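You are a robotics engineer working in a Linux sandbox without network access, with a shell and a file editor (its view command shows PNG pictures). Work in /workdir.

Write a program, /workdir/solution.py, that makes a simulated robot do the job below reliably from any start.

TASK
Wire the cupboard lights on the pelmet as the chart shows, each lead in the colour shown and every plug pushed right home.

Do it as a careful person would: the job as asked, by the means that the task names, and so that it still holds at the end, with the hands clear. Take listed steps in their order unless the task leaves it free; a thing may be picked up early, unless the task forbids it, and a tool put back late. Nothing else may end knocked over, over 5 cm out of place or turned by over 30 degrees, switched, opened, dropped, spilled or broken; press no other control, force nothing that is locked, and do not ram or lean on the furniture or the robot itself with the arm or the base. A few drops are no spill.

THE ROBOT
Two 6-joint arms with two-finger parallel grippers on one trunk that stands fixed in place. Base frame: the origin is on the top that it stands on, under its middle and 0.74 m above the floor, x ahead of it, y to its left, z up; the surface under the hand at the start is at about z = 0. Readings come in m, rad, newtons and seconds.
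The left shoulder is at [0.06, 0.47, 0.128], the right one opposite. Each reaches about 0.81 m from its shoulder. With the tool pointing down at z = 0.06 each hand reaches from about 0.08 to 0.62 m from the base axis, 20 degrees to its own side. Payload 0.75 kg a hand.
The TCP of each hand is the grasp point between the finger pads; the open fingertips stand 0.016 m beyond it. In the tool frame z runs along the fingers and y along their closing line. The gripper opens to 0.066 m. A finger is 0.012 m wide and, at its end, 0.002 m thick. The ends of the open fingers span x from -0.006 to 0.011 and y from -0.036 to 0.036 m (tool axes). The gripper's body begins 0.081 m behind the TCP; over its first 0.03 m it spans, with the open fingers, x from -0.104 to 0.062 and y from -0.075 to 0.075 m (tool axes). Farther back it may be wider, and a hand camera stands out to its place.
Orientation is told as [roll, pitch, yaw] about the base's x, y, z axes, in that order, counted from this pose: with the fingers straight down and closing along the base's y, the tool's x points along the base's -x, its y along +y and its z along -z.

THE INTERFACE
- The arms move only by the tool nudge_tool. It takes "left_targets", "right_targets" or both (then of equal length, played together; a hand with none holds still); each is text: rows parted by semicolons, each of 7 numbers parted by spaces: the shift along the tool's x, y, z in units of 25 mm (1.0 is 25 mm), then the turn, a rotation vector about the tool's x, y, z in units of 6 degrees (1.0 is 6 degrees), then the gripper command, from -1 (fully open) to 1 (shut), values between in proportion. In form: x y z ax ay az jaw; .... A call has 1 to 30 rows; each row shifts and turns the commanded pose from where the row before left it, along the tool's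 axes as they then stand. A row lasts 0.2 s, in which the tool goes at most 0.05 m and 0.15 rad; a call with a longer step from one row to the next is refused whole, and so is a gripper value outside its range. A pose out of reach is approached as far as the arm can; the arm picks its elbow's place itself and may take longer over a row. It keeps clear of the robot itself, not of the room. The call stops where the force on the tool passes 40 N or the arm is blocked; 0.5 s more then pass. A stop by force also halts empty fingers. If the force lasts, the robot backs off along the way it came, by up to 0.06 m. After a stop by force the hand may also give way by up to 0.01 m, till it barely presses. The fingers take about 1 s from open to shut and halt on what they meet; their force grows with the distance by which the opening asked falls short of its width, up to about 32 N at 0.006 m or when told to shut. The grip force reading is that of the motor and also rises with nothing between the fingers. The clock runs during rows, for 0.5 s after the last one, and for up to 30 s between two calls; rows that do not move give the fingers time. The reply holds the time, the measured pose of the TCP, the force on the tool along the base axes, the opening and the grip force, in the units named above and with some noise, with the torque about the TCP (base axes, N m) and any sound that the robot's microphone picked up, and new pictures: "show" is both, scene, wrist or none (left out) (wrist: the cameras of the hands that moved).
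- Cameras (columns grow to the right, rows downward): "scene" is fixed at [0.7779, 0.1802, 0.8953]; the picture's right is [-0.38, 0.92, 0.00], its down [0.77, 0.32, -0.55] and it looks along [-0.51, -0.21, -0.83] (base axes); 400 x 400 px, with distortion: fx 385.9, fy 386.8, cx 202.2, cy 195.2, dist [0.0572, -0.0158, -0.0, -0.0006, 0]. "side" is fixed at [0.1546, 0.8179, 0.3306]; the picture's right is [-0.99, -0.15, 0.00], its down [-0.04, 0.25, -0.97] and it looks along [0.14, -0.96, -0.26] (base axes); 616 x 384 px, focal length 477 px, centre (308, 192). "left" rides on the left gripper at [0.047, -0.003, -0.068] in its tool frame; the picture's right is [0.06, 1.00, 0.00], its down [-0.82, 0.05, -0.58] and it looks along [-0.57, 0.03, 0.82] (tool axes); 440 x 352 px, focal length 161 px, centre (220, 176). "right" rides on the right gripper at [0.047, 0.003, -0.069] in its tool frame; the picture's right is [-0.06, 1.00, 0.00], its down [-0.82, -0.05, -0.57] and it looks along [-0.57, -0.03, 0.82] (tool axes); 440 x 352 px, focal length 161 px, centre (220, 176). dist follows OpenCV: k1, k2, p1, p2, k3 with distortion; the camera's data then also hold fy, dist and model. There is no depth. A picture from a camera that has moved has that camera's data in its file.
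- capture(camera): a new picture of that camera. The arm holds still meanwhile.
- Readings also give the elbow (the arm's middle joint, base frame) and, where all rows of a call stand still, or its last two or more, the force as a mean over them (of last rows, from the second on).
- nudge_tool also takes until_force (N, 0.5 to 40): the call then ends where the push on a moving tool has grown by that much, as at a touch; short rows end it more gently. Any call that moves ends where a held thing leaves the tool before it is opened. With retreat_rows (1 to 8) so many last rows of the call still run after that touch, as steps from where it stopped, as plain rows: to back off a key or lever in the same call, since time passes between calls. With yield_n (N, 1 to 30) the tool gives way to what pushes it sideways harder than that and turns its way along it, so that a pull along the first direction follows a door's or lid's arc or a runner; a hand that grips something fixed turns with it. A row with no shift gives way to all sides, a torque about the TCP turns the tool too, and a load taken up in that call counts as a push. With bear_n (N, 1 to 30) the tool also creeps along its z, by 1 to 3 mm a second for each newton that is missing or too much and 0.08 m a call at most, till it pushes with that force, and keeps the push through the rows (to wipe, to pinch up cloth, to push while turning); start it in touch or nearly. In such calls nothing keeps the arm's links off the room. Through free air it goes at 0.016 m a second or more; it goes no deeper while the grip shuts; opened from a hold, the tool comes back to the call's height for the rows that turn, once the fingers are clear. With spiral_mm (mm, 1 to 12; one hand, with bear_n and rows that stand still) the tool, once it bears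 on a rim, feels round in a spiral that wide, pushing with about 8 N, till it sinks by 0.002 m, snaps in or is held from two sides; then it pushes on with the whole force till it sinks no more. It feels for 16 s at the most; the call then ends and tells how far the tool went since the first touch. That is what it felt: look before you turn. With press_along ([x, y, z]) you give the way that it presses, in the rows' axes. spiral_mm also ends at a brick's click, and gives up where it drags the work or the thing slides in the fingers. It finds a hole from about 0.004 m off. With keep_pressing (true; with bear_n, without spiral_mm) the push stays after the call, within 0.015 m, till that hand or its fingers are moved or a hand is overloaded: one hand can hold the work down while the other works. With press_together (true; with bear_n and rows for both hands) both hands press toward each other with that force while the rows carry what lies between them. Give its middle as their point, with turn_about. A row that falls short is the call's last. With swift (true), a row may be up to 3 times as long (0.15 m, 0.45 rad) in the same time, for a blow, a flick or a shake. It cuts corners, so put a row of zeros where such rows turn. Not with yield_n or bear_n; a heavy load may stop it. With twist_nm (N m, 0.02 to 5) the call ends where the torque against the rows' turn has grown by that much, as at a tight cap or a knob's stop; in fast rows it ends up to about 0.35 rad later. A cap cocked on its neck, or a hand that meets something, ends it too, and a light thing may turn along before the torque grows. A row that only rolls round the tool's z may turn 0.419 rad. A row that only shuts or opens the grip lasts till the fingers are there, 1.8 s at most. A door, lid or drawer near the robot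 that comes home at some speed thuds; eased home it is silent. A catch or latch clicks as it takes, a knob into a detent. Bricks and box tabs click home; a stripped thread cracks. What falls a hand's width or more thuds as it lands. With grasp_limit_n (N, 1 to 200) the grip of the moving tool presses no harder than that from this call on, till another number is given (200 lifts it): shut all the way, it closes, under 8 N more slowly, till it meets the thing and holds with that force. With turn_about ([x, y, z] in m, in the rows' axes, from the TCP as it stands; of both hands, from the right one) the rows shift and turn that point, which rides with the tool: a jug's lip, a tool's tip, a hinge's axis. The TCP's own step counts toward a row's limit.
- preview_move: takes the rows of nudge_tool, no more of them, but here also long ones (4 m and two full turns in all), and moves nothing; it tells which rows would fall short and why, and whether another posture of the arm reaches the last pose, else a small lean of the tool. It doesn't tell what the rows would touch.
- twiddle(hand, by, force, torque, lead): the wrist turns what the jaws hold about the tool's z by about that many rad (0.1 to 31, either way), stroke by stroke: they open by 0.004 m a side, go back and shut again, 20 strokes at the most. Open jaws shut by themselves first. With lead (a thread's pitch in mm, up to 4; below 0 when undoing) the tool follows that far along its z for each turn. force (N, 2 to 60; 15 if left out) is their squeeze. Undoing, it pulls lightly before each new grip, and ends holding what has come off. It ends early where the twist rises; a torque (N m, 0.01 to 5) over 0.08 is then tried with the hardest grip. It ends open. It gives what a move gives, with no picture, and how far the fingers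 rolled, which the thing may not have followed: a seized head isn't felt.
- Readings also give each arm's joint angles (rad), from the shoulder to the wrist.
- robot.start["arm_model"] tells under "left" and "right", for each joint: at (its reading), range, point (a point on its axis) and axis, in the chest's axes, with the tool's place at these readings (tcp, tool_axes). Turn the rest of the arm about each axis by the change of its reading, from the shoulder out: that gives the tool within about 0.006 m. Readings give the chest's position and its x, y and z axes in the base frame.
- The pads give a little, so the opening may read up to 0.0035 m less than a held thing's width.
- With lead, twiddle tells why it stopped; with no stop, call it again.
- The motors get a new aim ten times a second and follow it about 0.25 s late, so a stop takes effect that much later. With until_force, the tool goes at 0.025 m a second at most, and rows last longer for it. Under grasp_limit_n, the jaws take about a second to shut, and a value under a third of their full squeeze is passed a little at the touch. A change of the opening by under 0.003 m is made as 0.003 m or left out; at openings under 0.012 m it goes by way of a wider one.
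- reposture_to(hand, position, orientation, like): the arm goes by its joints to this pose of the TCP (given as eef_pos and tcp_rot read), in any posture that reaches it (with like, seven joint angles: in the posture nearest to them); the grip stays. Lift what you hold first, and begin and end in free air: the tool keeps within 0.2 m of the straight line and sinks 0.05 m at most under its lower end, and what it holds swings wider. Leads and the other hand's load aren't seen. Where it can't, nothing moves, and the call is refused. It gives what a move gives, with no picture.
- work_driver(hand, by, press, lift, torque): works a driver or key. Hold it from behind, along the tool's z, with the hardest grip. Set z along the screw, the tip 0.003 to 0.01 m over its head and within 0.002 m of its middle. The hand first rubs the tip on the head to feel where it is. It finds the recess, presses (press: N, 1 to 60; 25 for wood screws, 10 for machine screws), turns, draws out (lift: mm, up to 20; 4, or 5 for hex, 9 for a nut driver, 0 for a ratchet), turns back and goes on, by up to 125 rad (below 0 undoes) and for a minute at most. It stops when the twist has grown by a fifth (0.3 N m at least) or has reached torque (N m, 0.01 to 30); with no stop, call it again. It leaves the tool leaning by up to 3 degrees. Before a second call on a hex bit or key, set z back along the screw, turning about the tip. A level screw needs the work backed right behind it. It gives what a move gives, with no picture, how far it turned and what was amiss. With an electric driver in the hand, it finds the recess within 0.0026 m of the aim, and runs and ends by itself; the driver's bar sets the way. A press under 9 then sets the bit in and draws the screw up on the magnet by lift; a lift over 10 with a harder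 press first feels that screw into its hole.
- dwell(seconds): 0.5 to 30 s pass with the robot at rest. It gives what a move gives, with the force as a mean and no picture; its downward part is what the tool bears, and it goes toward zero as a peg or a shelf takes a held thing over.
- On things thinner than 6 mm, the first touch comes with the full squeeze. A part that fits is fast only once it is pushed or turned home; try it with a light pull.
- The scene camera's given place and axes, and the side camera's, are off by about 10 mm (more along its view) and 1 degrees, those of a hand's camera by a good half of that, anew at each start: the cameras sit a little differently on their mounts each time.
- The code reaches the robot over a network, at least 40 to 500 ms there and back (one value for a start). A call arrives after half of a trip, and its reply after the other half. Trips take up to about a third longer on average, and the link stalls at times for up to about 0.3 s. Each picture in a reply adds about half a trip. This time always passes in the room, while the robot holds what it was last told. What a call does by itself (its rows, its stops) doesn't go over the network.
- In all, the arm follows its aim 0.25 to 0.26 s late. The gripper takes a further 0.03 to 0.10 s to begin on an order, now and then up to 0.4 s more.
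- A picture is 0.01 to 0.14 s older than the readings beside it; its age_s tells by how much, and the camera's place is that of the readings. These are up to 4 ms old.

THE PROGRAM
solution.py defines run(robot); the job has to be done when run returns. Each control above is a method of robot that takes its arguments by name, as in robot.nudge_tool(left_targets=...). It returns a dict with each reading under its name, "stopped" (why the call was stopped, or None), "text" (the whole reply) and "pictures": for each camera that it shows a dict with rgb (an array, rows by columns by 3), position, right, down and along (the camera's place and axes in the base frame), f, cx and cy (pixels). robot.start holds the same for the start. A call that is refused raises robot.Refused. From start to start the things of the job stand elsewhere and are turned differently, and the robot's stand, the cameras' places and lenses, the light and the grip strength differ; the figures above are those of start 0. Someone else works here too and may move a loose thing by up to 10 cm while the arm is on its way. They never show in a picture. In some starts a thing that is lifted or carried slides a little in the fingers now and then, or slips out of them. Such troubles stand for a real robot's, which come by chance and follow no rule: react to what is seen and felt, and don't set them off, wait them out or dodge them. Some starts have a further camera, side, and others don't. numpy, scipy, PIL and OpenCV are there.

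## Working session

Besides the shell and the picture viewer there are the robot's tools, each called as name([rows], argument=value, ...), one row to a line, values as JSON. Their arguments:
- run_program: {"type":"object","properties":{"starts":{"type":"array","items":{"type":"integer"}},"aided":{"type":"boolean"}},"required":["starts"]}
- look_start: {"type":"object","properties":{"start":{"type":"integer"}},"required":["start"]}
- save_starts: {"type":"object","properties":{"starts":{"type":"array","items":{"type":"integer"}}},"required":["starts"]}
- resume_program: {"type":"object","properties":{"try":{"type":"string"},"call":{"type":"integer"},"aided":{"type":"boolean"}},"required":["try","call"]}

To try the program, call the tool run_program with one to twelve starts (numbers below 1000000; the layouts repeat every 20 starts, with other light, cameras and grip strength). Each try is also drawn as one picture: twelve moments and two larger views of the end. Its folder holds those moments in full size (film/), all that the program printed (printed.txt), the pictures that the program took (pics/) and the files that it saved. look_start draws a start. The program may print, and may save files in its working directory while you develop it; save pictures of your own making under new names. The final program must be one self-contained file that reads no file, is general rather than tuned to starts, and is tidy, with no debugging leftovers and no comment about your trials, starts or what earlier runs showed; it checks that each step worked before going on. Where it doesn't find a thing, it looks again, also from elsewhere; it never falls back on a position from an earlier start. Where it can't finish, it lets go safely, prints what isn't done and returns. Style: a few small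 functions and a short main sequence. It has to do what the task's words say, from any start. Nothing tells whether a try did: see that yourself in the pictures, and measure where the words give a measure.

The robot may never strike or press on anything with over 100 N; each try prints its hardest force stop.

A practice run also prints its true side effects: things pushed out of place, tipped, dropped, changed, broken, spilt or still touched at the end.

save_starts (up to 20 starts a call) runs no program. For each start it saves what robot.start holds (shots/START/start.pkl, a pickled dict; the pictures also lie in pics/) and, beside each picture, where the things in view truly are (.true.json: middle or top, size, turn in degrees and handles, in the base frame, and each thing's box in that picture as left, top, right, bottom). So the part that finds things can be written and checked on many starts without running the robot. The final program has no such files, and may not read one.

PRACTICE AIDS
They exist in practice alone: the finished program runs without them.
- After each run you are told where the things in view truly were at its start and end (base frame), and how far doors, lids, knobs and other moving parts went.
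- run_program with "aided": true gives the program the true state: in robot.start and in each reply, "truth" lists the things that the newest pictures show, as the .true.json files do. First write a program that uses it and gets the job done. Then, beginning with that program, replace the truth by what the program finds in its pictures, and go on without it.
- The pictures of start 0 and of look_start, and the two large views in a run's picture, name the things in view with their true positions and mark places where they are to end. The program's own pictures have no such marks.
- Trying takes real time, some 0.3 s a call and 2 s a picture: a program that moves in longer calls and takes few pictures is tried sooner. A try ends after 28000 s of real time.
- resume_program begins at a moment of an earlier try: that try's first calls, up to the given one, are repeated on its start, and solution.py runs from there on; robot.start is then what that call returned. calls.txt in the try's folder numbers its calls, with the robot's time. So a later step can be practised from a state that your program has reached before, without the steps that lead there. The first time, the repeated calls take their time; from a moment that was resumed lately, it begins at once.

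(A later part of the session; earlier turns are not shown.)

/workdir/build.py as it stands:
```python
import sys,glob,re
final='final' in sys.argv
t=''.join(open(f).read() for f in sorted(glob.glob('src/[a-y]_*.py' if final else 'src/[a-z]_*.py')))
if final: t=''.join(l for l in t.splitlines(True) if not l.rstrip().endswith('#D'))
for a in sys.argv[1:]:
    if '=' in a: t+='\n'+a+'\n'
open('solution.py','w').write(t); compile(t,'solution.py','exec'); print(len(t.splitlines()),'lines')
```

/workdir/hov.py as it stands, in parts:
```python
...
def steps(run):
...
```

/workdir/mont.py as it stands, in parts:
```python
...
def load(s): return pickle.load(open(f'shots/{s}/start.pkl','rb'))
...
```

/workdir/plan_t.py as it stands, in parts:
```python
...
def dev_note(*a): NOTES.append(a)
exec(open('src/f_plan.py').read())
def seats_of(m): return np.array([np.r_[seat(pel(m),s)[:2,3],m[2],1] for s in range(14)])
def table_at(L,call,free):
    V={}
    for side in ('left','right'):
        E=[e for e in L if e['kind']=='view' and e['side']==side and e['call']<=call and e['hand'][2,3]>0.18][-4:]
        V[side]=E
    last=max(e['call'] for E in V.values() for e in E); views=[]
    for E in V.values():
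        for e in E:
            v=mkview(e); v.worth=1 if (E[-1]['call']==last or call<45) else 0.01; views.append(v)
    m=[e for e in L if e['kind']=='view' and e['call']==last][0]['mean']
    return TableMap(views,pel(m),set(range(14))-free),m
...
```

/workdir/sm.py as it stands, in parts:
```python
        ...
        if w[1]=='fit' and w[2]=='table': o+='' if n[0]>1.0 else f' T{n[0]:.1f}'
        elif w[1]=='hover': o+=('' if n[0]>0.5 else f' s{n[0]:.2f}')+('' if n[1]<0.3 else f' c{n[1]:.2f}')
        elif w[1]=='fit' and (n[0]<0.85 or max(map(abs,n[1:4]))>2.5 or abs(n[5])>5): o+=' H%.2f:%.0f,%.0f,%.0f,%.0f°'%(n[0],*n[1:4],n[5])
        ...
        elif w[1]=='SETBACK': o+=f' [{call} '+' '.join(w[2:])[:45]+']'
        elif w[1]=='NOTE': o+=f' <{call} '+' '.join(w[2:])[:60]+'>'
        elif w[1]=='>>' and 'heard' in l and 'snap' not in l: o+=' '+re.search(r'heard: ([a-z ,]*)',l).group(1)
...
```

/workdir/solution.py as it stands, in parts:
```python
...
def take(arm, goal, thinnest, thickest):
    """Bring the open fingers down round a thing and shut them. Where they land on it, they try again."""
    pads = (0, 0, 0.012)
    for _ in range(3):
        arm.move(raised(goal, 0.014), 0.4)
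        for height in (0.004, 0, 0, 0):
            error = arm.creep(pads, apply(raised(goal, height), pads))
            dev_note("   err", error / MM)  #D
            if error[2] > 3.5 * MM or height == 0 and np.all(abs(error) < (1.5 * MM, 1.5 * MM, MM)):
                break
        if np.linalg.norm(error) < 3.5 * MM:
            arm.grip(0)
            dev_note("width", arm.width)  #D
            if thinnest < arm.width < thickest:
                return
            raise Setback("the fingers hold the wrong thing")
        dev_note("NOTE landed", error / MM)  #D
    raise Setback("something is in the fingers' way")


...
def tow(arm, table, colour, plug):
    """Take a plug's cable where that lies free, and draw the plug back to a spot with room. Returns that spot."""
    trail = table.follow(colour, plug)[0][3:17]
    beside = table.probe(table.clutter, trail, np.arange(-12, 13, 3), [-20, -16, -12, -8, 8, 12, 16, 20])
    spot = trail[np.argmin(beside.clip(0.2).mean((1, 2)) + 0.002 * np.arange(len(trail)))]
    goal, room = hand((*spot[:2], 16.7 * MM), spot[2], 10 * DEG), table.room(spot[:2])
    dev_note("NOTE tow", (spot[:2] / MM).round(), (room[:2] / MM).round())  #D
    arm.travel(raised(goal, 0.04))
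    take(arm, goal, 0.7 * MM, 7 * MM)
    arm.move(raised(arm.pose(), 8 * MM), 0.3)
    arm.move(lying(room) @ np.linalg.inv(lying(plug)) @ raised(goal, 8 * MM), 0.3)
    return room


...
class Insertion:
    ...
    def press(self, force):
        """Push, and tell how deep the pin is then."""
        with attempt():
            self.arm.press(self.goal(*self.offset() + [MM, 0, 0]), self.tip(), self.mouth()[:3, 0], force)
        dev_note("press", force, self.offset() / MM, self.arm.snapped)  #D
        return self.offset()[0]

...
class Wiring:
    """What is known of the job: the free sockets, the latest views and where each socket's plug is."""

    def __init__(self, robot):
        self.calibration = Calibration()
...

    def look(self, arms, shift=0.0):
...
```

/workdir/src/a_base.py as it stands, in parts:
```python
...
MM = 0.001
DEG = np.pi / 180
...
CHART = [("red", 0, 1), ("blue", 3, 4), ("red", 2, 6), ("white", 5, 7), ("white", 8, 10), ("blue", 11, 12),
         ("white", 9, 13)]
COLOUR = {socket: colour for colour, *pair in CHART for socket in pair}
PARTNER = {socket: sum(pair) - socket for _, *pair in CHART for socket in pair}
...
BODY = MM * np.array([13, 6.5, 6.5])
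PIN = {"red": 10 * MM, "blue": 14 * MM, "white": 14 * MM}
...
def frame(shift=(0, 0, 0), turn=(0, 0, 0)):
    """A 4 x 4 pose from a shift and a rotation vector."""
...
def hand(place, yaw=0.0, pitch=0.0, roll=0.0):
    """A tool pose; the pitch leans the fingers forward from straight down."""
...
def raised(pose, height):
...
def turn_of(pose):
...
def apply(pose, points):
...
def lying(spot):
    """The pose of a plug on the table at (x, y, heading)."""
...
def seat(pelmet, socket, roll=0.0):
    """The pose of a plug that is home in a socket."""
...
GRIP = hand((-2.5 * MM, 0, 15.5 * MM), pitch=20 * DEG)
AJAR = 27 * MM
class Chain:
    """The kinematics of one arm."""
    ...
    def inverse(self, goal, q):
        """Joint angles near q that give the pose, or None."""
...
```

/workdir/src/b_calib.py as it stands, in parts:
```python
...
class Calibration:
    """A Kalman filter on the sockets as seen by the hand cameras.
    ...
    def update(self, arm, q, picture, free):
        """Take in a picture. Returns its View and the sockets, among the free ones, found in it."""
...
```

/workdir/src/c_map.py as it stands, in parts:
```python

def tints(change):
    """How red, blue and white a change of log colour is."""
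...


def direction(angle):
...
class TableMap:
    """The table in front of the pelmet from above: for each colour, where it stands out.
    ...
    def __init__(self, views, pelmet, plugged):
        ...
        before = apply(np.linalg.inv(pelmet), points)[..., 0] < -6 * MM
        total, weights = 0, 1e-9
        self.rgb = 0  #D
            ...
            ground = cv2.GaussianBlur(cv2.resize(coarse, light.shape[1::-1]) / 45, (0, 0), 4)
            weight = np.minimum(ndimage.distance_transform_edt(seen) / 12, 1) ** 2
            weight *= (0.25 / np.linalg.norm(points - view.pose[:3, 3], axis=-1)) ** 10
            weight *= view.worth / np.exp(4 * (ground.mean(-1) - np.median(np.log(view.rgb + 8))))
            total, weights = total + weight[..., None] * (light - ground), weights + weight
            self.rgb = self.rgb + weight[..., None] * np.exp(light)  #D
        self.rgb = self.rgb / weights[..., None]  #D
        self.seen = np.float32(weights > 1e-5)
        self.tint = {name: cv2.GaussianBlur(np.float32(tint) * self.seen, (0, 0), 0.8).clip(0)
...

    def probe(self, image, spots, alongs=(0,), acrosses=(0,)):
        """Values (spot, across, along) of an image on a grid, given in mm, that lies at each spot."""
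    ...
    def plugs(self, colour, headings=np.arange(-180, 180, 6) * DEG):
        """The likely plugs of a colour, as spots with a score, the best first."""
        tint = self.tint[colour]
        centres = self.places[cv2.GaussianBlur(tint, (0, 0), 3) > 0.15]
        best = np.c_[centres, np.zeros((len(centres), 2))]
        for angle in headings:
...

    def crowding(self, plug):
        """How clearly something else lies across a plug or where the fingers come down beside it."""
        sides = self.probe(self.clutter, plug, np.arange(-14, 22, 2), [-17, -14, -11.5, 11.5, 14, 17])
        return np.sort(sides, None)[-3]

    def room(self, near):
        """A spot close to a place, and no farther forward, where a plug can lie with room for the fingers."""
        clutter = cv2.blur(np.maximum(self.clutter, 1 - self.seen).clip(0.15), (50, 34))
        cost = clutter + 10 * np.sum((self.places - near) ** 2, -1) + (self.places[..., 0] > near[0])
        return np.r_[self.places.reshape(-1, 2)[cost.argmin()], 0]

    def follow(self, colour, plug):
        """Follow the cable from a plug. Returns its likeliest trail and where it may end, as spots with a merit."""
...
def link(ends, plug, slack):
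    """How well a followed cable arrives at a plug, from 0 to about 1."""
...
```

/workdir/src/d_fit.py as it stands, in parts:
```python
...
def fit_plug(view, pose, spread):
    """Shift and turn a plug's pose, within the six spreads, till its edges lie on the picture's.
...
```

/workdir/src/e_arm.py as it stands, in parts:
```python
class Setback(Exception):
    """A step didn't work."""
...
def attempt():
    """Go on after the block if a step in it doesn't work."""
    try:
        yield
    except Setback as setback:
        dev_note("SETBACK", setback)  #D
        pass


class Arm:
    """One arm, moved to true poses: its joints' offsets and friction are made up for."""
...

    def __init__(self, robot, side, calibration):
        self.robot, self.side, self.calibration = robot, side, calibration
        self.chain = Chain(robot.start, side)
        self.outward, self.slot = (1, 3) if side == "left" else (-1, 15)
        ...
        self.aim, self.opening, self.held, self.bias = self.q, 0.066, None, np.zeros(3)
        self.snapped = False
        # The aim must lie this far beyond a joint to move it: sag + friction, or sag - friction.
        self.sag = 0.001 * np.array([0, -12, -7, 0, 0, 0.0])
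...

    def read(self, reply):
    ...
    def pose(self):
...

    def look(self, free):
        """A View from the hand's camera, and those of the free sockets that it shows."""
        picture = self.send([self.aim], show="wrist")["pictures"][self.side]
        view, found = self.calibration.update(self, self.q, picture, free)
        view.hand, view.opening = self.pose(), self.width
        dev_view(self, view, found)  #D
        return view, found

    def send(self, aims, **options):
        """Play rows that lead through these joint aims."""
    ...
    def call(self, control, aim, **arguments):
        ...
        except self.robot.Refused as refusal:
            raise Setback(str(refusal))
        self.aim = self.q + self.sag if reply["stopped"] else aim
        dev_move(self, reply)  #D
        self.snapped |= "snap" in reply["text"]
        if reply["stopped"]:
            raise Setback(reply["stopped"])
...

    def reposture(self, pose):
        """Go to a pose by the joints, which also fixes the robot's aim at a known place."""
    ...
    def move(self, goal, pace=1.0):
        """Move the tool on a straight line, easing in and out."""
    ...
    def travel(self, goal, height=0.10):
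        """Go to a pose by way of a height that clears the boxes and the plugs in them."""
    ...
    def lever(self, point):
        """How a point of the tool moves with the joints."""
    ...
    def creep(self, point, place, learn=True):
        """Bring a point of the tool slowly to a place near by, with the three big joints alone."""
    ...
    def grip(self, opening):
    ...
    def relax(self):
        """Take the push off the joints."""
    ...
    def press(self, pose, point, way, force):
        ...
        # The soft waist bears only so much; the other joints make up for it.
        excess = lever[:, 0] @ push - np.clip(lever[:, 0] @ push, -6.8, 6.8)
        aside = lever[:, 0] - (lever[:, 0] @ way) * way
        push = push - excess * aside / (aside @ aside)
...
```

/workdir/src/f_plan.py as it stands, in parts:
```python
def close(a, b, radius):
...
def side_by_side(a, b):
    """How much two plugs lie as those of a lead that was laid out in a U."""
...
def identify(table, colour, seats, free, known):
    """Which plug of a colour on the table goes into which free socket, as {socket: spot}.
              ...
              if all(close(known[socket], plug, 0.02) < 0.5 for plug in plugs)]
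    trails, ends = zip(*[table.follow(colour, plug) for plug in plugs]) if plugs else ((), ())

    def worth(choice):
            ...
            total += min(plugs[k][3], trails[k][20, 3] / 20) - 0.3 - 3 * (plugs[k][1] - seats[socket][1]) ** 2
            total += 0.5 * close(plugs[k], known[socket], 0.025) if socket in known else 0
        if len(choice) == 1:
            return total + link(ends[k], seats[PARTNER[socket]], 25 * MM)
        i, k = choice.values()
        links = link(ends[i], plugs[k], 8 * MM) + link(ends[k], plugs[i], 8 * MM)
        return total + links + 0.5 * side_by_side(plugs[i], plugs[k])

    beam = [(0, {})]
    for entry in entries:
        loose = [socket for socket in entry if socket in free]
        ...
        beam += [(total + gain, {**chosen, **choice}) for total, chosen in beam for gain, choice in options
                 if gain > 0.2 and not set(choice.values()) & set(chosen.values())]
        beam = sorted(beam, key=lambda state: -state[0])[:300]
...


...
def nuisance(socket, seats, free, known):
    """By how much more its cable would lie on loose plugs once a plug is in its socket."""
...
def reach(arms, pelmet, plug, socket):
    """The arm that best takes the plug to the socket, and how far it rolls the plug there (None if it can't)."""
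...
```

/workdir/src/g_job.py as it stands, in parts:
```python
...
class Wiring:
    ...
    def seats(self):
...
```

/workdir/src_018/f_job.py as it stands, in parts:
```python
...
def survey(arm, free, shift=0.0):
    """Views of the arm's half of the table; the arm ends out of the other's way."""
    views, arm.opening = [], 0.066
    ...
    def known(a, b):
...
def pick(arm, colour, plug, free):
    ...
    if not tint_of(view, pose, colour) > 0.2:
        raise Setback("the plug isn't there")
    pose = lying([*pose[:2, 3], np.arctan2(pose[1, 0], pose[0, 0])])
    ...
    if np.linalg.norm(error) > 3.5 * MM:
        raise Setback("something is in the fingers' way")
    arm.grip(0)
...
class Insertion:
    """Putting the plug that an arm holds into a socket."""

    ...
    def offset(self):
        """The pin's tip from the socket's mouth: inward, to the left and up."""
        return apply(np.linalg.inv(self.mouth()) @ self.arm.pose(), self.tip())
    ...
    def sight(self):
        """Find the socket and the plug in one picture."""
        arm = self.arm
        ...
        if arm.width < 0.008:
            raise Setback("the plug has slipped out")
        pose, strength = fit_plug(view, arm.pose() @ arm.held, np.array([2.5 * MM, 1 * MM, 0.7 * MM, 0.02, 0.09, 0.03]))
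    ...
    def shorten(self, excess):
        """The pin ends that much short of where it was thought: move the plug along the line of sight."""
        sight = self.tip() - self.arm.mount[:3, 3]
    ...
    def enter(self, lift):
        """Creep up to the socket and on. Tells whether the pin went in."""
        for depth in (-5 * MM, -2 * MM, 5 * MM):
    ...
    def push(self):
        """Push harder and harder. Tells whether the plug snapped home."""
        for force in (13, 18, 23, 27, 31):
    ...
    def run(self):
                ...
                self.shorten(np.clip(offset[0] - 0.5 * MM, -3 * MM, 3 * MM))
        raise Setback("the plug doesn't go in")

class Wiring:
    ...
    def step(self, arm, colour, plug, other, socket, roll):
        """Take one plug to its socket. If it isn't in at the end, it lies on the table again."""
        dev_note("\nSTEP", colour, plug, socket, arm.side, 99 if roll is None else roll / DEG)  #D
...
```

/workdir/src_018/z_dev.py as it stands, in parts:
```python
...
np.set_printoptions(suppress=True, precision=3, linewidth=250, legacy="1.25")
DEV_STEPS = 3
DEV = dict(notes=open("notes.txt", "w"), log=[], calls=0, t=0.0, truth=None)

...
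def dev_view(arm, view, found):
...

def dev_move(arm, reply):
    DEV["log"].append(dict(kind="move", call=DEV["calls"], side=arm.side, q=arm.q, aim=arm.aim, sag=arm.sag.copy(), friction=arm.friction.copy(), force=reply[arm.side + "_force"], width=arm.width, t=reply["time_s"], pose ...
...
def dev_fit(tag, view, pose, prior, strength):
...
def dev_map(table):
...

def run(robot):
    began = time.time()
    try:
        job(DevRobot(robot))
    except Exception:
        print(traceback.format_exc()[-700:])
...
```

View /workdir/v/a.png

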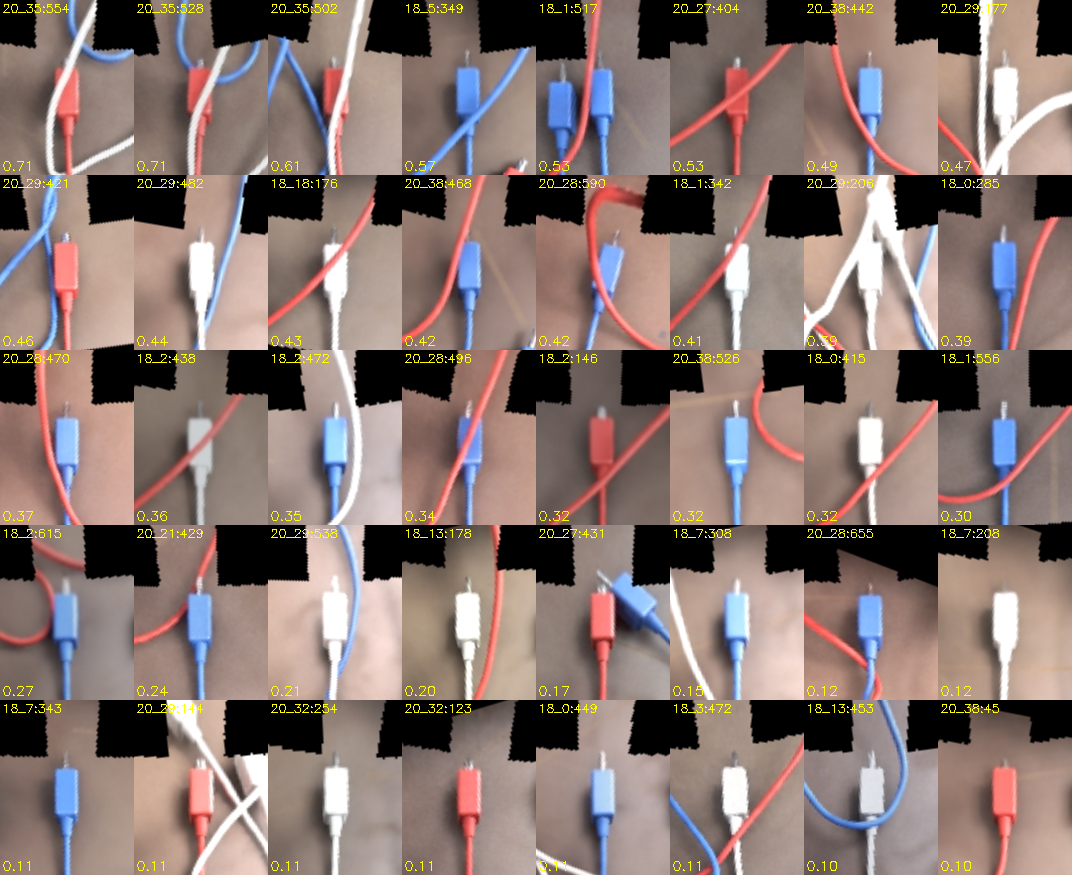

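```bash
cd /workdir && cp -r src src_020 && python - <<'E'
import re
def sub(f,a,b):
    t=open(f).read(); assert t.count(a)==1,(f,a,t.count(a)); open(f,'w').write(t.replace(a,b))
f='src/e_arm.py'
sub(f,'''    except Setback as setback:
        dev_note("SETBACK", setback)  #D
        pass
''','''    except Setback as setback:
        dev_note("SETBACK", setback)  #D
        print("Setback:", setback)  #F
''')
sub(f,'''    def __init__(self, robot, side, calibration):
        self.robot, self.side, self.calibration = robot, side, calibration
''','''    def __init__(self, robot, side):
        self.robot, self.side, self.calibration = robot, side, Calibration()
''')
sub(f,"        self.snapped = False\n","        self.sounds = set()\n")
sub(f,'''    def look(self, free):
        """A View from the hand's camera, and those of the free sockets that it shows."""
        picture = self.send([self.aim], show="wrist")["pictures"][self.side]
        view, found = self.calibration.update(self, self.q, picture, free)
        view.hand, view.opening = self.pose(), self.width
        dev_view(self, view, found)  #D
        return view, found
''','''    def shoot(self):
        """The arm, its joint angles and its camera's picture."""
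        reply = self.send([self.aim], show="wrist")
        return self, self.q, reply["pictures"][self.side]

    def look(self, free):
        """A View from the hand's camera, placed by the free sockets that it shows."""
        view = self.calibration.update(*self.shoot(), free)[0]
        view.hand, view.opening = self.pose(), self.width
        dev_view(self, view, [])  #D
        return view
''')
sub(f,'''            raise Setback(str(refusal))
        self.aim = self.q + self.sag if reply["stopped"] else aim
        dev_move(self, reply)  #D
        self.snapped |= "snap" in reply["text"]
''','''            raise Setback(refusal) from None
        lag = np.linalg.norm((self.chain.pose(aim) - self.chain.pose(self.q))[:3, 3])
        slack = lag > 0.04 and np.linalg.norm(reply[self.side + "_force"]) < 8
        if slack: dev_note("NOTE slack", lag)  #D
        self.aim = self.q + self.sag if reply["stopped"] or slack else aim
        dev_move(self, reply)  #D
        self.sounds |= {sound for sound in ("snap", "pop") if sound in reply["text"]}
''')
sub(f,'''        excess = lever[:, 0] @ push - np.clip(lever[:, 0] @ push, -6.8, 6.8)
''','''        most = 0.059 * self.STIFFNESS[0] / np.linalg.norm(lever[:, 0])
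        excess = lever[:, 0] @ push - np.clip(lever[:, 0] @ push, -most, most)
''')
f='src/c_map.py'
sub(f,'''        centres = self.places[cv2.GaussianBlur(tint, (0, 0), 3) > 0.15]
''','''        centres = self.places[(cv2.GaussianBlur(tint, (0, 0), 3) > 0.15) & (self.places[..., 0] > 0.11)]
''')
sub(f,'''    def crowding(self, plug):
        """How clearly something else lies across a plug or where the fingers come down beside it."""
        sides = self.probe(self.clutter, plug, np.arange(-14, 22, 2), [-17, -14, -11.5, 11.5, 14, 17])
        return np.sort(sides, None)[-3]

    def room(self, near):
        """A spot close to a place, and no farther forward, where a plug can lie with room for the fingers."""
        clutter = cv2.blur(np.maximum(self.clutter, 1 - self.seen).clip(0.15), (50, 34))
        cost = clutter + 10 * np.sum((self.places - near) ** 2, -1) + (self.places[..., 0] > near[0])
''','''    def cover(self, plug):
        """How clearly a cable runs over a plug and on ahead of it, so that it would come between the fingers."""
        lines = [np.r_[plug[:2] + side * MM * direction(plug[2] + np.pi / 2), plug[2] + turn * DEG]
                 for side in range(-7, 8) for turn in range(-48, 49, 4)]
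        alongs = np.arange(-25, 46, 2.5)
        hidden = self.probe(self.seen, lines, alongs)[:, 0] < 0.9
        least = np.maximum(self.probe(self.clutter, lines, alongs, [-1.5, 0, 1.5]).max(1), hidden).min(1)
        return np.max(least * (hidden[:, -8:].sum(1) < 6))

    def room(self, near, aside=0.0):
        """A spot with room for a plug and the fingers: near a place, no farther forward, and so far aside."""
        clutter = cv2.blur(np.maximum(self.clutter, 1 - self.seen).clip(0.15), (50, 34))
        ahead, left = np.moveaxis(self.places - near, -1, 0)
        cost = clutter + 10 * (ahead ** 2 + left ** 2) + (ahead > 0) + (abs(left) < aside)
''')
f='src/f_plan.py'
sub(f,'''    trails, ends = zip(''','''    pairs = [(known[socket], known[PARTNER[socket]]) for socket in np.ravel(entries)
             if {socket, PARTNER[socket]} <= free & set(known)]
    trails, ends = zip(''')
sub(f,'''            total += 0.5 * close(plugs[k], known[socket], 0.025) if socket in known else 0
        if len(choice) == 1:
            return total + link(ends[k], seats[PARTNER[socket]], 25 * MM)
        i, k = choice.values()
        links = link(ends[i], plugs[k], 8 * MM) + link(ends[k], plugs[i], 8 * MM)
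        return total + links + 0.5 * side_by_side(plugs[i], plugs[k])
''','''        if len(choice) == 1:
            memory = close(plugs[k], known[socket], 0.025) if socket in known else 0
            return total + link(ends[k], seats[PARTNER[socket]], 25 * MM) + 0.5 * memory
        i, k = choice.values()
        links = link(ends[i], plugs[k], 8 * MM) + link(ends[k], plugs[i], 8 * MM)
        memory = max((close(plugs[i], a, 0.025) + close(plugs[k], b, 0.025) for a, b in pairs), default=0)
        return total + links + 0.5 * (memory + side_by_side(plugs[i], plugs[k]))
''')
sub(f,"if gain > 0.2 and not","if gain > 0.3 * len(choice) and not")
t=open('build.py').read()
t=t.replace("for a in sys.argv[1:]:","t=t.replace('  #F\\n','\\n') if final else ''.join(l for l in t.splitlines(True) if not l.rstrip().endswith('#F'))\nfor a in sys.argv[1:]:")
open('build.py','w').write(t)
E
cat > reach_t.py <<'E'
from vw import *
S=pickle.load(open('shots/0/start.pkl','rb')); C=Chain(S,'left')
print(C.limits.T)
for face in (0.36,0.42,0.48):
    d=0.6*(face-0.47)
    for sh in (0,0.04,-0.04,0.07):
        o=''
        for x,y,p in ((0.30,0.12,17),(0.26,0.12,-18),(0.26,0.36,-18),(0.30,0.36,17)):
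            q=C.inverse(hand((x+d+sh/2,y+sh,0.21),pitch=p*DEG),C.home)
            o+=' | '+('None' if q is None else '%.2f j%d'%((m:=np.minimum(q-C.limits[:,0],C.limits[:,1]-q)).min(),m.argmin()))
        print(face,sh,o)
E
python reach_t.py; grep -h "heard" runs/020*/notes.txt | sed 's/.*heard/heard/' | sed 's/[0-9.]\+/N/g' | cut -c1-110 | sort | uniq -c
```

```text
[[-3.05 -1.82  0.03 -3.05 -1.83 -3.05]
 [ 3.05  1.22  3.11  3.05  2.2   3.05]]
0.36 0  | 0.80 j4 | 0.53 j4 | 0.44 j4 | 0.84 j4
0.36 0.04  | 0.84 j4 | 0.53 j4 | 0.41 j4 | 0.85 j2
0.36 -0.04  | 0.75 j4 | 0.52 j4 | 0.48 j4 | 0.81 j4
0.36 0.07  | 0.87 j4 | 0.52 j4 | 0.41 j4 | 0.86 j2
0.42 0  | 0.81 j4 | 0.49 j4 | 0.45 j4 | 0.90 j4
0.42 0.04  | 0.86 j4 | 0.49 j4 | 0.43 j4 | 0.92 j2
0.42 -0.04  | 0.76 j4 | 0.47 j4 | 0.48 j4 | 0.87 j4
0.42 0.07  | 0.89 j4 | 0.48 j4 | 0.43 j4 | 0.93 j2
0.48 0  | 0.82 j4 | 0.44 j4 | 0.45 j4 | 0.95 j4
0.48 0.04  | 0.87 j4 | 0.44 j4 | 0.44 j4 | 0.98 j4
0.48 -0.04  | 0.76 j4 | 0.42 j4 | 0.47 j4 | 0.93 j4
0.48 0.07  | 0.90 j4 | 0.44 j4 | 0.43 j4 | 1.00 j4
      4 heard: pop']
      7 heard: snap', 'stopped in row N (left hand): the arm was blocked; the commanded pose is now the measured one']
     10 heard: snap', 'stopped in row N (right hand): the arm was blocked; the commanded pose is now the measured one'
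    108 heard: snap']
```

```bash
cd /workdir && cat > src/g_job.py <<'E'


def park(arm):
    """Bring an arm out of the other's way."""
    with attempt():
        arm.travel(hand((0.27, 0.34 * arm.outward, 0.2)))
        arm.reposture(hand((0.25, 0.38 * arm.outward, 0.22)))


def front_shots(arms, shift):
    """Pictures of the sockets from several sides."""
    shots = []
    for arm in arms:
        for x, y, *angles in ((0.33, 0.16, 0, 45, 0), (0.35, 0.30, -30, 40, 0), (0.35, 0.20, 0, 20, -20),
                              (0.33, 0.16, -40, 20, 0), (0.33, 0.10, 30, 25, 0), (0.36, 0.06, 0, 20, -25)):
            with attempt():
                angles = np.multiply(angles, DEG) * [arm.outward, 1, arm.outward]
                arm.travel(hand((x + shift, y * arm.outward, 0.12), *angles))
                shots.append(arm.shoot())
                dev_shot(*shots[-1])  #D
        park(arm)
    return shots


def calibrate(arms):
    """Find the pelmet and the arms' errors: of several first guesses, the one that explains the pictures best."""
    for shift in (0, -0.03, 0.02):
        guesses = [Calibration(distance) for distance in (0.36, 0.40, 0.44, 0.48)]
        for shot, guess in itertools.product(front_shots(arms, shift), guesses):
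            guess.update(*shot, range(14))
        best = max(guesses, key=lambda guess: guess.score)
        dev_note("CAL", [round(guess.score) for guess in guesses], best.mean[:3])  #D
        if best.score > 350:
            return best
    raise Setback("the sockets aren't found")


def survey(arm, free, shift):
    """Views of the arm's half of the table; the arm ends out of the other's way."""
    views, arm.opening = [], 0.066
    middle = 0.6 * arm.calibration.mean[0] + shift / 2
    for x, y, pitch in ((0.02, 0.12, 17), (-0.02, 0.12, -18), (-0.02, 0.36, -18), (0.02, 0.36, 17)):
        pose = hand((middle + x, (y + shift) * arm.outward, 0.21), pitch=pitch * DEG)
        with attempt():
            arm.travel(pose)
            views.append(arm.look(free))
    with attempt():
        arm.reposture(pose)
    return views


def hover(arm, colour, plug, free):
    """Look at a plug from close by. Returns its exact spot and whether a cable lies over it."""
    arm.opening = 0.05
    arm.travel(raised(lying(plug) @ GRIP, 0.04))
    view = arm.look(free)
    table = TableMap([view], arm.calibration.pelmet(), set(range(14)) - free)
    found = table.plugs(colour, plug[2] + np.arange(-24, 25, 4) * DEG)
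    found = [spot for spot in found if close(spot, plug, 0.02) > 0.5]
    if not found:
        raise Setback("the plug isn't there")
    guess = lying(found[0]) @ frame((-2 * MM, 0, 0))
    pose, strength = fit_plug(view, guess, np.array([3 * MM, 2 * MM, 0.2 * MM, 0.02, 0.02, 0.1]))
    dev_fit("table", view, pose, lying(plug), strength)  #D
    plug = np.r_[pose[:2, 3], np.arctan2(pose[1, 0], pose[0, 0])]
    dev_note("hover", found[0][3], table.cover(plug))  #D
    return plug, table.cover(plug) > 0.25


def take(arm, goal, thinnest, thickest):
    """Bring the open fingers down round a thing and shut them. Where they land on it, they try again."""
    pads, arm.opening = (0, 0, 0.012), AJAR
    for _ in range(3):
        arm.move(raised(goal, 0.014), 0.4)
        for height in (0.004, 0, 0, 0):
            error = arm.creep(pads, apply(raised(goal, height), pads))
            dev_note("   err", error / MM)  #D
            if error[2] > 3.5 * MM or height == 0 and np.all(abs(error) < (1.5 * MM, 1.5 * MM, MM)):
                break
        if np.linalg.norm(error) < 3.5 * MM:
            arm.grip(0)
            dev_note("width", arm.width)  #D
            if thinnest < arm.width < thickest:
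                return
            raise Setback("the fingers hold the wrong thing")
        dev_note("NOTE landed", error / MM)  #D
    raise Setback("something is in the fingers' way")


def pick(arm, plug):
    take(arm, lying(plug) @ GRIP, 10.5 * MM, 13.5 * MM)
    middle = apply(np.linalg.inv(arm.pose()), lying(plug)[:3, 3])
    arm.held = frame(middle * [1, 0, 1], turn_of(np.linalg.inv(GRIP)))


def tow(arm, table, colour, plug, skip):
    """Take a plug's cable where that lies alone, and draw the plug back to a spot with room. Returns that spot."""
    trail, alongs = table.follow(colour, plug)[0][skip:skip + 14], np.arange(-12, 13, 3)
    beside = table.probe(table.clutter, trail, alongs, [-20, -16, -12, -9, -6.5, 6.5, 9, 12, 16, 20]).clip(0.2)
    foreign = table.probe(table.clutter - table.tint[colour], trail, alongs, [-4, 0, 4])
    spot = trail[np.argmin(beside.mean((1, 2)) + foreign.mean((1, 2)) + 0.002 * np.arange(len(trail)))]
    goal, room = hand((*spot[:2], 16.7 * MM), spot[2], 10 * DEG), table.room(spot[:2])
    dev_note("NOTE tow", (spot[:2] / MM).round(), (room[:2] / MM).round())  #D
    arm.travel(raised(goal, 0.04))
    take(arm, goal, 0.7 * MM, 2.1 * MM)
    arm.move(raised(arm.pose(), 8 * MM), 0.3)
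    arm.move(lying(room) @ np.linalg.inv(lying(plug)) @ raised(goal, 8 * MM), 0.3)
    return room


def sidestep(arm, table, plug):
    """Carry a plug low to the side and open wide, so that a cable on it slides off. Returns its new spot."""
    room = table.room(plug[:2], 0.04)
    dev_note("NOTE sidestep", (room[:2] / MM).round())  #D
    pick(arm, plug)
    arm.move(raised(arm.pose(), 5 * MM), 0.3)
    arm.move(raised(lying(room), 3 * MM) @ np.linalg.inv(arm.held), 0.3)
    arm.held = None
    arm.grip(0.066)
    return room


def put_down(arm, spot):
    arm.relax()
    arm.move(frame((-0.025, 0, 0)) @ arm.pose(), 0.3)
    arm.travel(raised(lying(spot), 2 * MM) @ np.linalg.inv(arm.held))


def let_go(arm):
    arm.held = None
    with attempt():
        arm.relax()
    with attempt():
        arm.grip(max(arm.opening, AJAR))
        arm.move(arm.pose() @ frame((0, 0, -0.04)), 0.6)


class Insertion:
    """Putting the plug that an arm holds into a socket."""

    def __init__(self, arm, socket, roll, free):
        self.arm, self.pin, self.socket, self.roll, self.free = arm, PIN[COLOUR[socket]], socket, roll, free

    def mouth(self):
        return seat(self.arm.calibration.pelmet(), self.socket) @ frame(self.arm.bias + [BODY[0], 0, 0])

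    def tip(self):
        """The pin's tip in the tool frame."""
        if self.arm.width < 8 * MM:
            raise Setback("the plug has slipped out")
        return apply(self.arm.held, (BODY[0] + self.pin, 0, 0))

    def offset(self):
        """The pin's tip from the socket's mouth: inward, to the left and up."""
        return apply(np.linalg.inv(self.mouth()) @ self.arm.pose(), self.tip())

    def goal(self, depth, left=0.0, up=0.0):
        """The hand's pose with the pin's tip at this offset."""
        plug = frame(np.array([depth, left, up]), (self.roll, 0, 0))
        return self.mouth() @ plug @ np.linalg.inv(frame(self.tip(), turn_of(self.arm.held)))

    def sight(self):
        """Find the socket and the plug in one picture."""
        arm, spread = self.arm, np.array([2.5 * MM, 1 * MM, 0.7 * MM, 0.02, 0.09, 0.03])
        view = arm.look(self.free)
        pose, strength = fit_plug(view, arm.pose() @ arm.held, spread)
        dev_fit("hand", view, pose, arm.pose() @ arm.held, strength)  #D
        arm.held = np.linalg.inv(arm.pose()) @ pose

    def shorten(self, excess):
        """The pin ends that much short of where it was thought: move the plug along the line of sight."""
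        sight = self.tip() - self.arm.mount[:3, 3]
        self.arm.held = frame(-excess * sight / (sight @ self.arm.held[:3, 0])) @ self.arm.held

    def press(self, force):
        """Push, and tell how deep the pin is then."""
        with attempt():
            self.arm.press(self.goal(*self.offset() + [MM, 0, 0]), self.tip(), self.mouth()[:3, 0], force)
        dev_note("press", force, self.offset() / MM, "snap" in self.arm.sounds)  #D
        return self.offset()[0]

    def enter(self, lift):
        """Creep up to the socket and on. Tells whether the pin went in."""
        for depth in (-5 * MM, -2 * MM, 5 * MM):
            error = self.arm.creep(self.tip(), apply(self.mouth(), (depth, 0, lift)), depth < 0)
            dev_note("   err", error / MM)  #D
        dev_note("entry", lift / MM, self.offset() / MM)  #D
        return self.press(7) > 1.8 * MM and self.press(13) > 4.2 * MM

    def push(self):
        """Push harder and harder. Tells whether the plug snapped home."""
        for force in (18, 23, 27, 31, 35):
            if "snap" not in self.arm.sounds:
                self.press(force)
        return "snap" in self.arm.sounds

    def run(self):
        arm, pushes = self.arm, 0
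        arm.travel(self.goal(-0.022))
        dev_drop(arm)  #D
        self.sight()
        for lift in np.array([0, 0, -1.5, 1.5, -3, 3]) * MM:
            arm.move(self.goal(-0.010), 0.2)
            self.sight()
            entered = self.enter(lift)
            if entered and self.push():
                with attempt():
                    arm.relax()
                    dev_note("relaxed", (self.offset() + arm.bias) / MM - [self.pin / MM, 0, 0])  #D
                    arm.bias = arm.bias + 0.4 * np.clip(self.offset() - [self.pin, 0, 0], -MM, MM)
                return
            offset, pushes = self.offset(), pushes + entered
            arm.relax()
            arm.move(self.goal(-0.016, *offset[1:]), 0.2)
            if pushes == 2:
                break
            if not entered:
                self.shorten(np.clip(offset[0] - 0.5 * MM, -2 * MM, 2 * MM))
        raise Setback("the plug doesn't go in")


class Wiring:
    """What is known of the job: the free sockets, the latest views and where each socket's plug is."""

    def __init__(self, arms):
        self.arms, self.calibration = arms, None
        self.free, self.tries = set(range(14)), np.zeros(14, int)
        self.views, self.known, self.table = {}, {}, None

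    def begin(self):
        for arm in self.arms:
            arm.reposture(hand((0.25, 0.38 * arm.outward, 0.22)))
        self.calibration = calibrate(self.arms)
        for arm in self.arms:
            arm.calibration = self.calibration
        self.look(self.arms)

    def look(self, arms, shift=0.0):
        for view in itertools.chain(*self.views.values()):
            view.worth = 0.01
        for arm in arms:
            self.views[arm] = survey(arm, self.free, shift)

    def inspect(self):
        """Look along the sockets for plugs that have come out again."""
        shots = front_shots(self.arms, self.calibration.mean[0] - 0.45)
        empty = [socket for shot in shots for socket in self.calibration.update(*shot, range(14))[1]]
        dev_note("INSPECT", [empty.count(s) for s in range(14)], "free", sorted(self.free))  #D
        self.free |= {socket for socket in empty if empty.count(socket) > 1}
        if self.free:
            self.look(self.arms)

    def seats(self):
        pelmet = self.calibration.pelmet()
        return [np.r_[seat(pelmet, socket)[:2, 3], self.calibration.mean[2]] for socket in range(14)]

    def find(self):
        """The loose plugs in the latest views, by their sockets."""
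        views, found = list(itertools.chain(*self.views.values())), {}
        self.table = TableMap(views, self.calibration.pelmet(), set(range(14)) - self.free)
        dev_map(self.table)  #D
        for colour in PIN:
            found.update(identify(self.table, colour, self.seats(), self.free, self.known))
        self.known.update(found)
        return found

    def cost(self, socket):
        """The lower, the sooner a plug should go in: one that lies free and whose cable won't cover others."""
        plug = self.known[socket]
        if ADVERSE: return -nuisance(socket, self.seats(), self.free, self.known) - 0.5 * (self.table.cover(plug) > 0.25)  #D
        return (nuisance(socket, self.seats(), self.free, self.known) + 0.15 * (self.table.cover(plug) > 0.25)
                - plug[0] - 0.15 * (PARTNER[socket] not in self.free) + 0.3 * max(self.tries[socket] - 1, 0))

    def choose(self):
        """The next move as (arm, socket, roll). Where plugs are missing, it looks again from elsewhere."""
        found = self.find()
        for shift in (0.04, -0.04, 0.07, None):
            if shift != 0.04 or len(found) == len(self.free):
                for socket in sorted(found, key=self.cost):
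                    arm, roll = reach(self.arms, self.calibration.pelmet(), found[socket], socket)
                    if arm and self.tries[socket] < 10:
                        return arm, socket, roll
            if shift:
                dev_note("NOTE missing", sorted(self.free - set(found)))  #D
                self.look(self.arms, shift)
                found = self.find()
        raise Setback("no further plug can be found and reached")

    def fetch(self, arm, socket):
        """Take a socket's plug into the hand; where another cable is in the way, draw it clear instead."""
        colour, tries = COLOUR[socket], self.tries[socket]
        plug, covered = hover(arm, colour, self.known.pop(socket), self.free)
        self.known[socket] = plug
        with attempt():
            if not covered or tries % 4 == 3:
                return pick(arm, plug)
            if (tries + SIDE) % 2:
                self.known[socket] = sidestep(arm, self.table, plug)
                return
        if arm.pose()[2, 3] < 0.045:
            let_go(arm)
        self.known[socket] = tow(arm, self.table, colour, plug, 3 + 4 * (tries % 4))

    def step(self, arm, socket, roll):
        """Take one plug to its socket. If it isn't in at the end, it lies on the table again."""
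        dev_note("\nSTEP", COLOUR[socket], np.r_[self.known[socket][:4]], socket, arm.side, 99 if roll is None else roll / DEG)  #D
        arm.sounds = set()
        with attempt():
            self.fetch(arm, socket)
            if arm.held is not None and roll is not None:
                Insertion(arm, socket, roll, self.free).run()
                self.free.remove(socket)
                self.known[socket] = self.seats()[socket]
        if socket in self.free and arm.held is not None and arm.width > 8 * MM:
            near = self.seats()[socket][0] - 0.09, 0 if roll is None else self.known[socket][1]
            self.known[socket] = self.table.room(near)
            with attempt():
                put_down(arm, self.known[socket])
        self.tries[socket] += 1
        let_go(arm)
        self.look([arm])
        if "pop" in arm.sounds or not self.free:
            self.inspect()


def run(robot):
    wiring = Wiring([Arm(robot, side) for side in ("left", "right")])
    with attempt():
        wiring.begin()
        while wiring.free:
            wiring.step(*wiring.choose())
    for colour, *sockets in CHART:
        if wiring.free & set(sockets):
            print(f"Not done: the {colour} lead between sockets {sockets[0] + 1} and {sockets[1] + 1} from the left.")
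E
python - <<'E'
def sub(f,a,b):
    t=open(f).read(); assert t.count(a)==1,(f,a,t.count(a)); open(f,'w').write(t.replace(a,b))
f='src/z_dev.py'
sub(f,"DEV_STEPS = 3\n","ADVERSE, SIDE, DROP = 0, 0, 0\n")
sub(f,"def dev_move(",'''def dev_shot(arm, q, picture):
    DEV["log"].append(dict(kind="shot", call=DEV["calls"], side=arm.side, q=q, mount=arm.mount, picture={k: picture[k] for k in ("rgb", "f", "cx", "cy")}, mean=arm.calibration.mean, cov=arm.calibration.cov))


def dev_drop(arm):
    if np.random.rand() < DROP:
        dev_note("NOTE test release")
        arm.grip(AJAR)
        arm.move(raised(arm.pose(), 0.03))
        arm.grip(0)


def dev_move(''')
sub(f,"def run(robot):\n    began = time.time()\n","def run(robot):\n    global SIDE\n    SIDE = int(robot.start['left_eef_pos'][0] * 1e4) % 2 if ADVERSE else SIDE\n    began = time.time()\n")
f='sm.py'
sub(f,"        elif w[1]=='NOTE':","        elif w[1] in('CAL','INSPECT'): o+=' <'+' '.join(w[1:]).replace(', ',',')+'>'\n        elif w[1]=='NOTE':")
sub(f,"n[1]<0.3","n[1]<0.2")
E
python build.py
```

```text
1090 lines
```

```bash
cd /workdir && python - <<'E'
def sub(f,a,b):
    t=open(f).read(); assert t.count(a)==1,(f,a,t.count(a)); open(f,'w').write(t.replace(a,b))
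sub('src/g_job.py','''        if arm.pose()[2, 3] < 0.045:
            let_go(arm)
''','''        let_go(arm)
''')
sub('src/c_map.py','''            total, weights = total + weight''','''            weight **= SHARP
            total, weights = total + weight''')
sub('src/c_map.py','''total, weights = 0, 1e-9''','''total, weights = 0, 1e-9 ** SHARP''')
sub('src/c_map.py','''weights > 1e-5''','''weights > 1e-5 ** SHARP''')
sub('src/c_map.py','''np.exp(4 * (ground''','''np.exp(EXPO * (ground''')
sub('src/c_map.py','''def tints(''','''SHARP, EXPO = 1, 4
def tints(''')
E
cat > blend_t.py <<'E'
from plan_t import *
import plan_t,vw,hov
from multiprocessing import Pool
G=TableMap.__init__.__globals__
def one(run):
    L=log(run); S=[s for s in steps(run) if 'call' in s and s['T']>1.0]; out=[]
    pos={s['call']:[e for e in L if e['kind']=='fit' and e['call']==s['call']][0]['pose'][:2,3] for s in S}
    for s in S[::3]:
        row=[]
        for G['SHARP'],G['EXPO'] in ((1,4),(2,4),(2,2),(3,1.5),(2,0)):
            T,m=table_at(L,s['call']-1,s['free']); P={c:T.plugs(c) for c in PIN}; r=[]
            for u in [u for u in S if u['call']>=s['call']][:4]:
                c=[p for p in P[u['colour']] if np.linalg.norm(p[:2]-pos[u['call']])<0.012]
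                r.append((c[0][3],T.follow(u['colour'],c[0])[0][20,3]/20) if c else (0,0))
            row.append(r)
        out+=list(np.array(row).transpose(1,0,2))
    return out
R=np.array(sum(Pool(2).map(one,sys.argv[1:]),[])); R=R[R[:,:,0].max(1)>0.3]
print(len(R))
for k in range(R.shape[1]): print(k,np.percentile(R[:,k,0],[0,2,5,10,25,50]),np.percentile(R[:,k,1],[0,2,5,10,25,50]))
E
time OMP_NUM_THREADS=1 timeout 570 python blend_t.py 020_start{21,27,28,29,32,35,38,25}
```

```text
140
0 [0.   0.42 0.48 0.64 0.75 0.85] [0.   0.74 0.85 0.89 0.95 0.97]
1 [0.   0.43 0.5  0.66 0.76 0.87] [0.   0.77 0.86 0.88 0.95 0.97]
2 [0.36 0.41 0.51 0.65 0.75 0.85] [0.55 0.77 0.86 0.88 0.95 0.97]
3 [0.33 0.38 0.46 0.59 0.75 0.85] [0.31 0.66 0.81 0.88 0.95 0.97]
4 [0.   0.28 0.44 0.55 0.72 0.83] [0.   0.46 0.85 0.88 0.95 0.97]
real	9m28.138s
user	18m33.115s
sys	0m4.149s
```

```bash
cd /workdir && python - <<'E'
def sub(f,a,b):
    t=open(f).read(); assert t.count(a)==1,(f,a,t.count(a)); open(f,'w').write(t.replace(a,b))
f='src/c_map.py'
sub(f,'''            weight **= SHARP
''','')
sub(f,'1e-9 ** SHARP','1e-18'); sub(f,'1e-5 ** SHARP','1e-10'); sub(f,'np.exp(EXPO *','np.exp(4 *'); sub(f,'SHARP, EXPO = 1, 4\n','')
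sub(f,'/ 12, 1) ** 2','/ 12, 1) ** 4'); sub(f,'axis=-1)) ** 10','axis=-1)) ** 20')
sub('src/g_job.py','view.worth = 0.01','view.worth = 1e-4')
sub('plan_t.py','else 0.01;','else 1e-4;')
E
python build.py ADVERSE=1 DROP=0.1
```

```text
1093 lines
```

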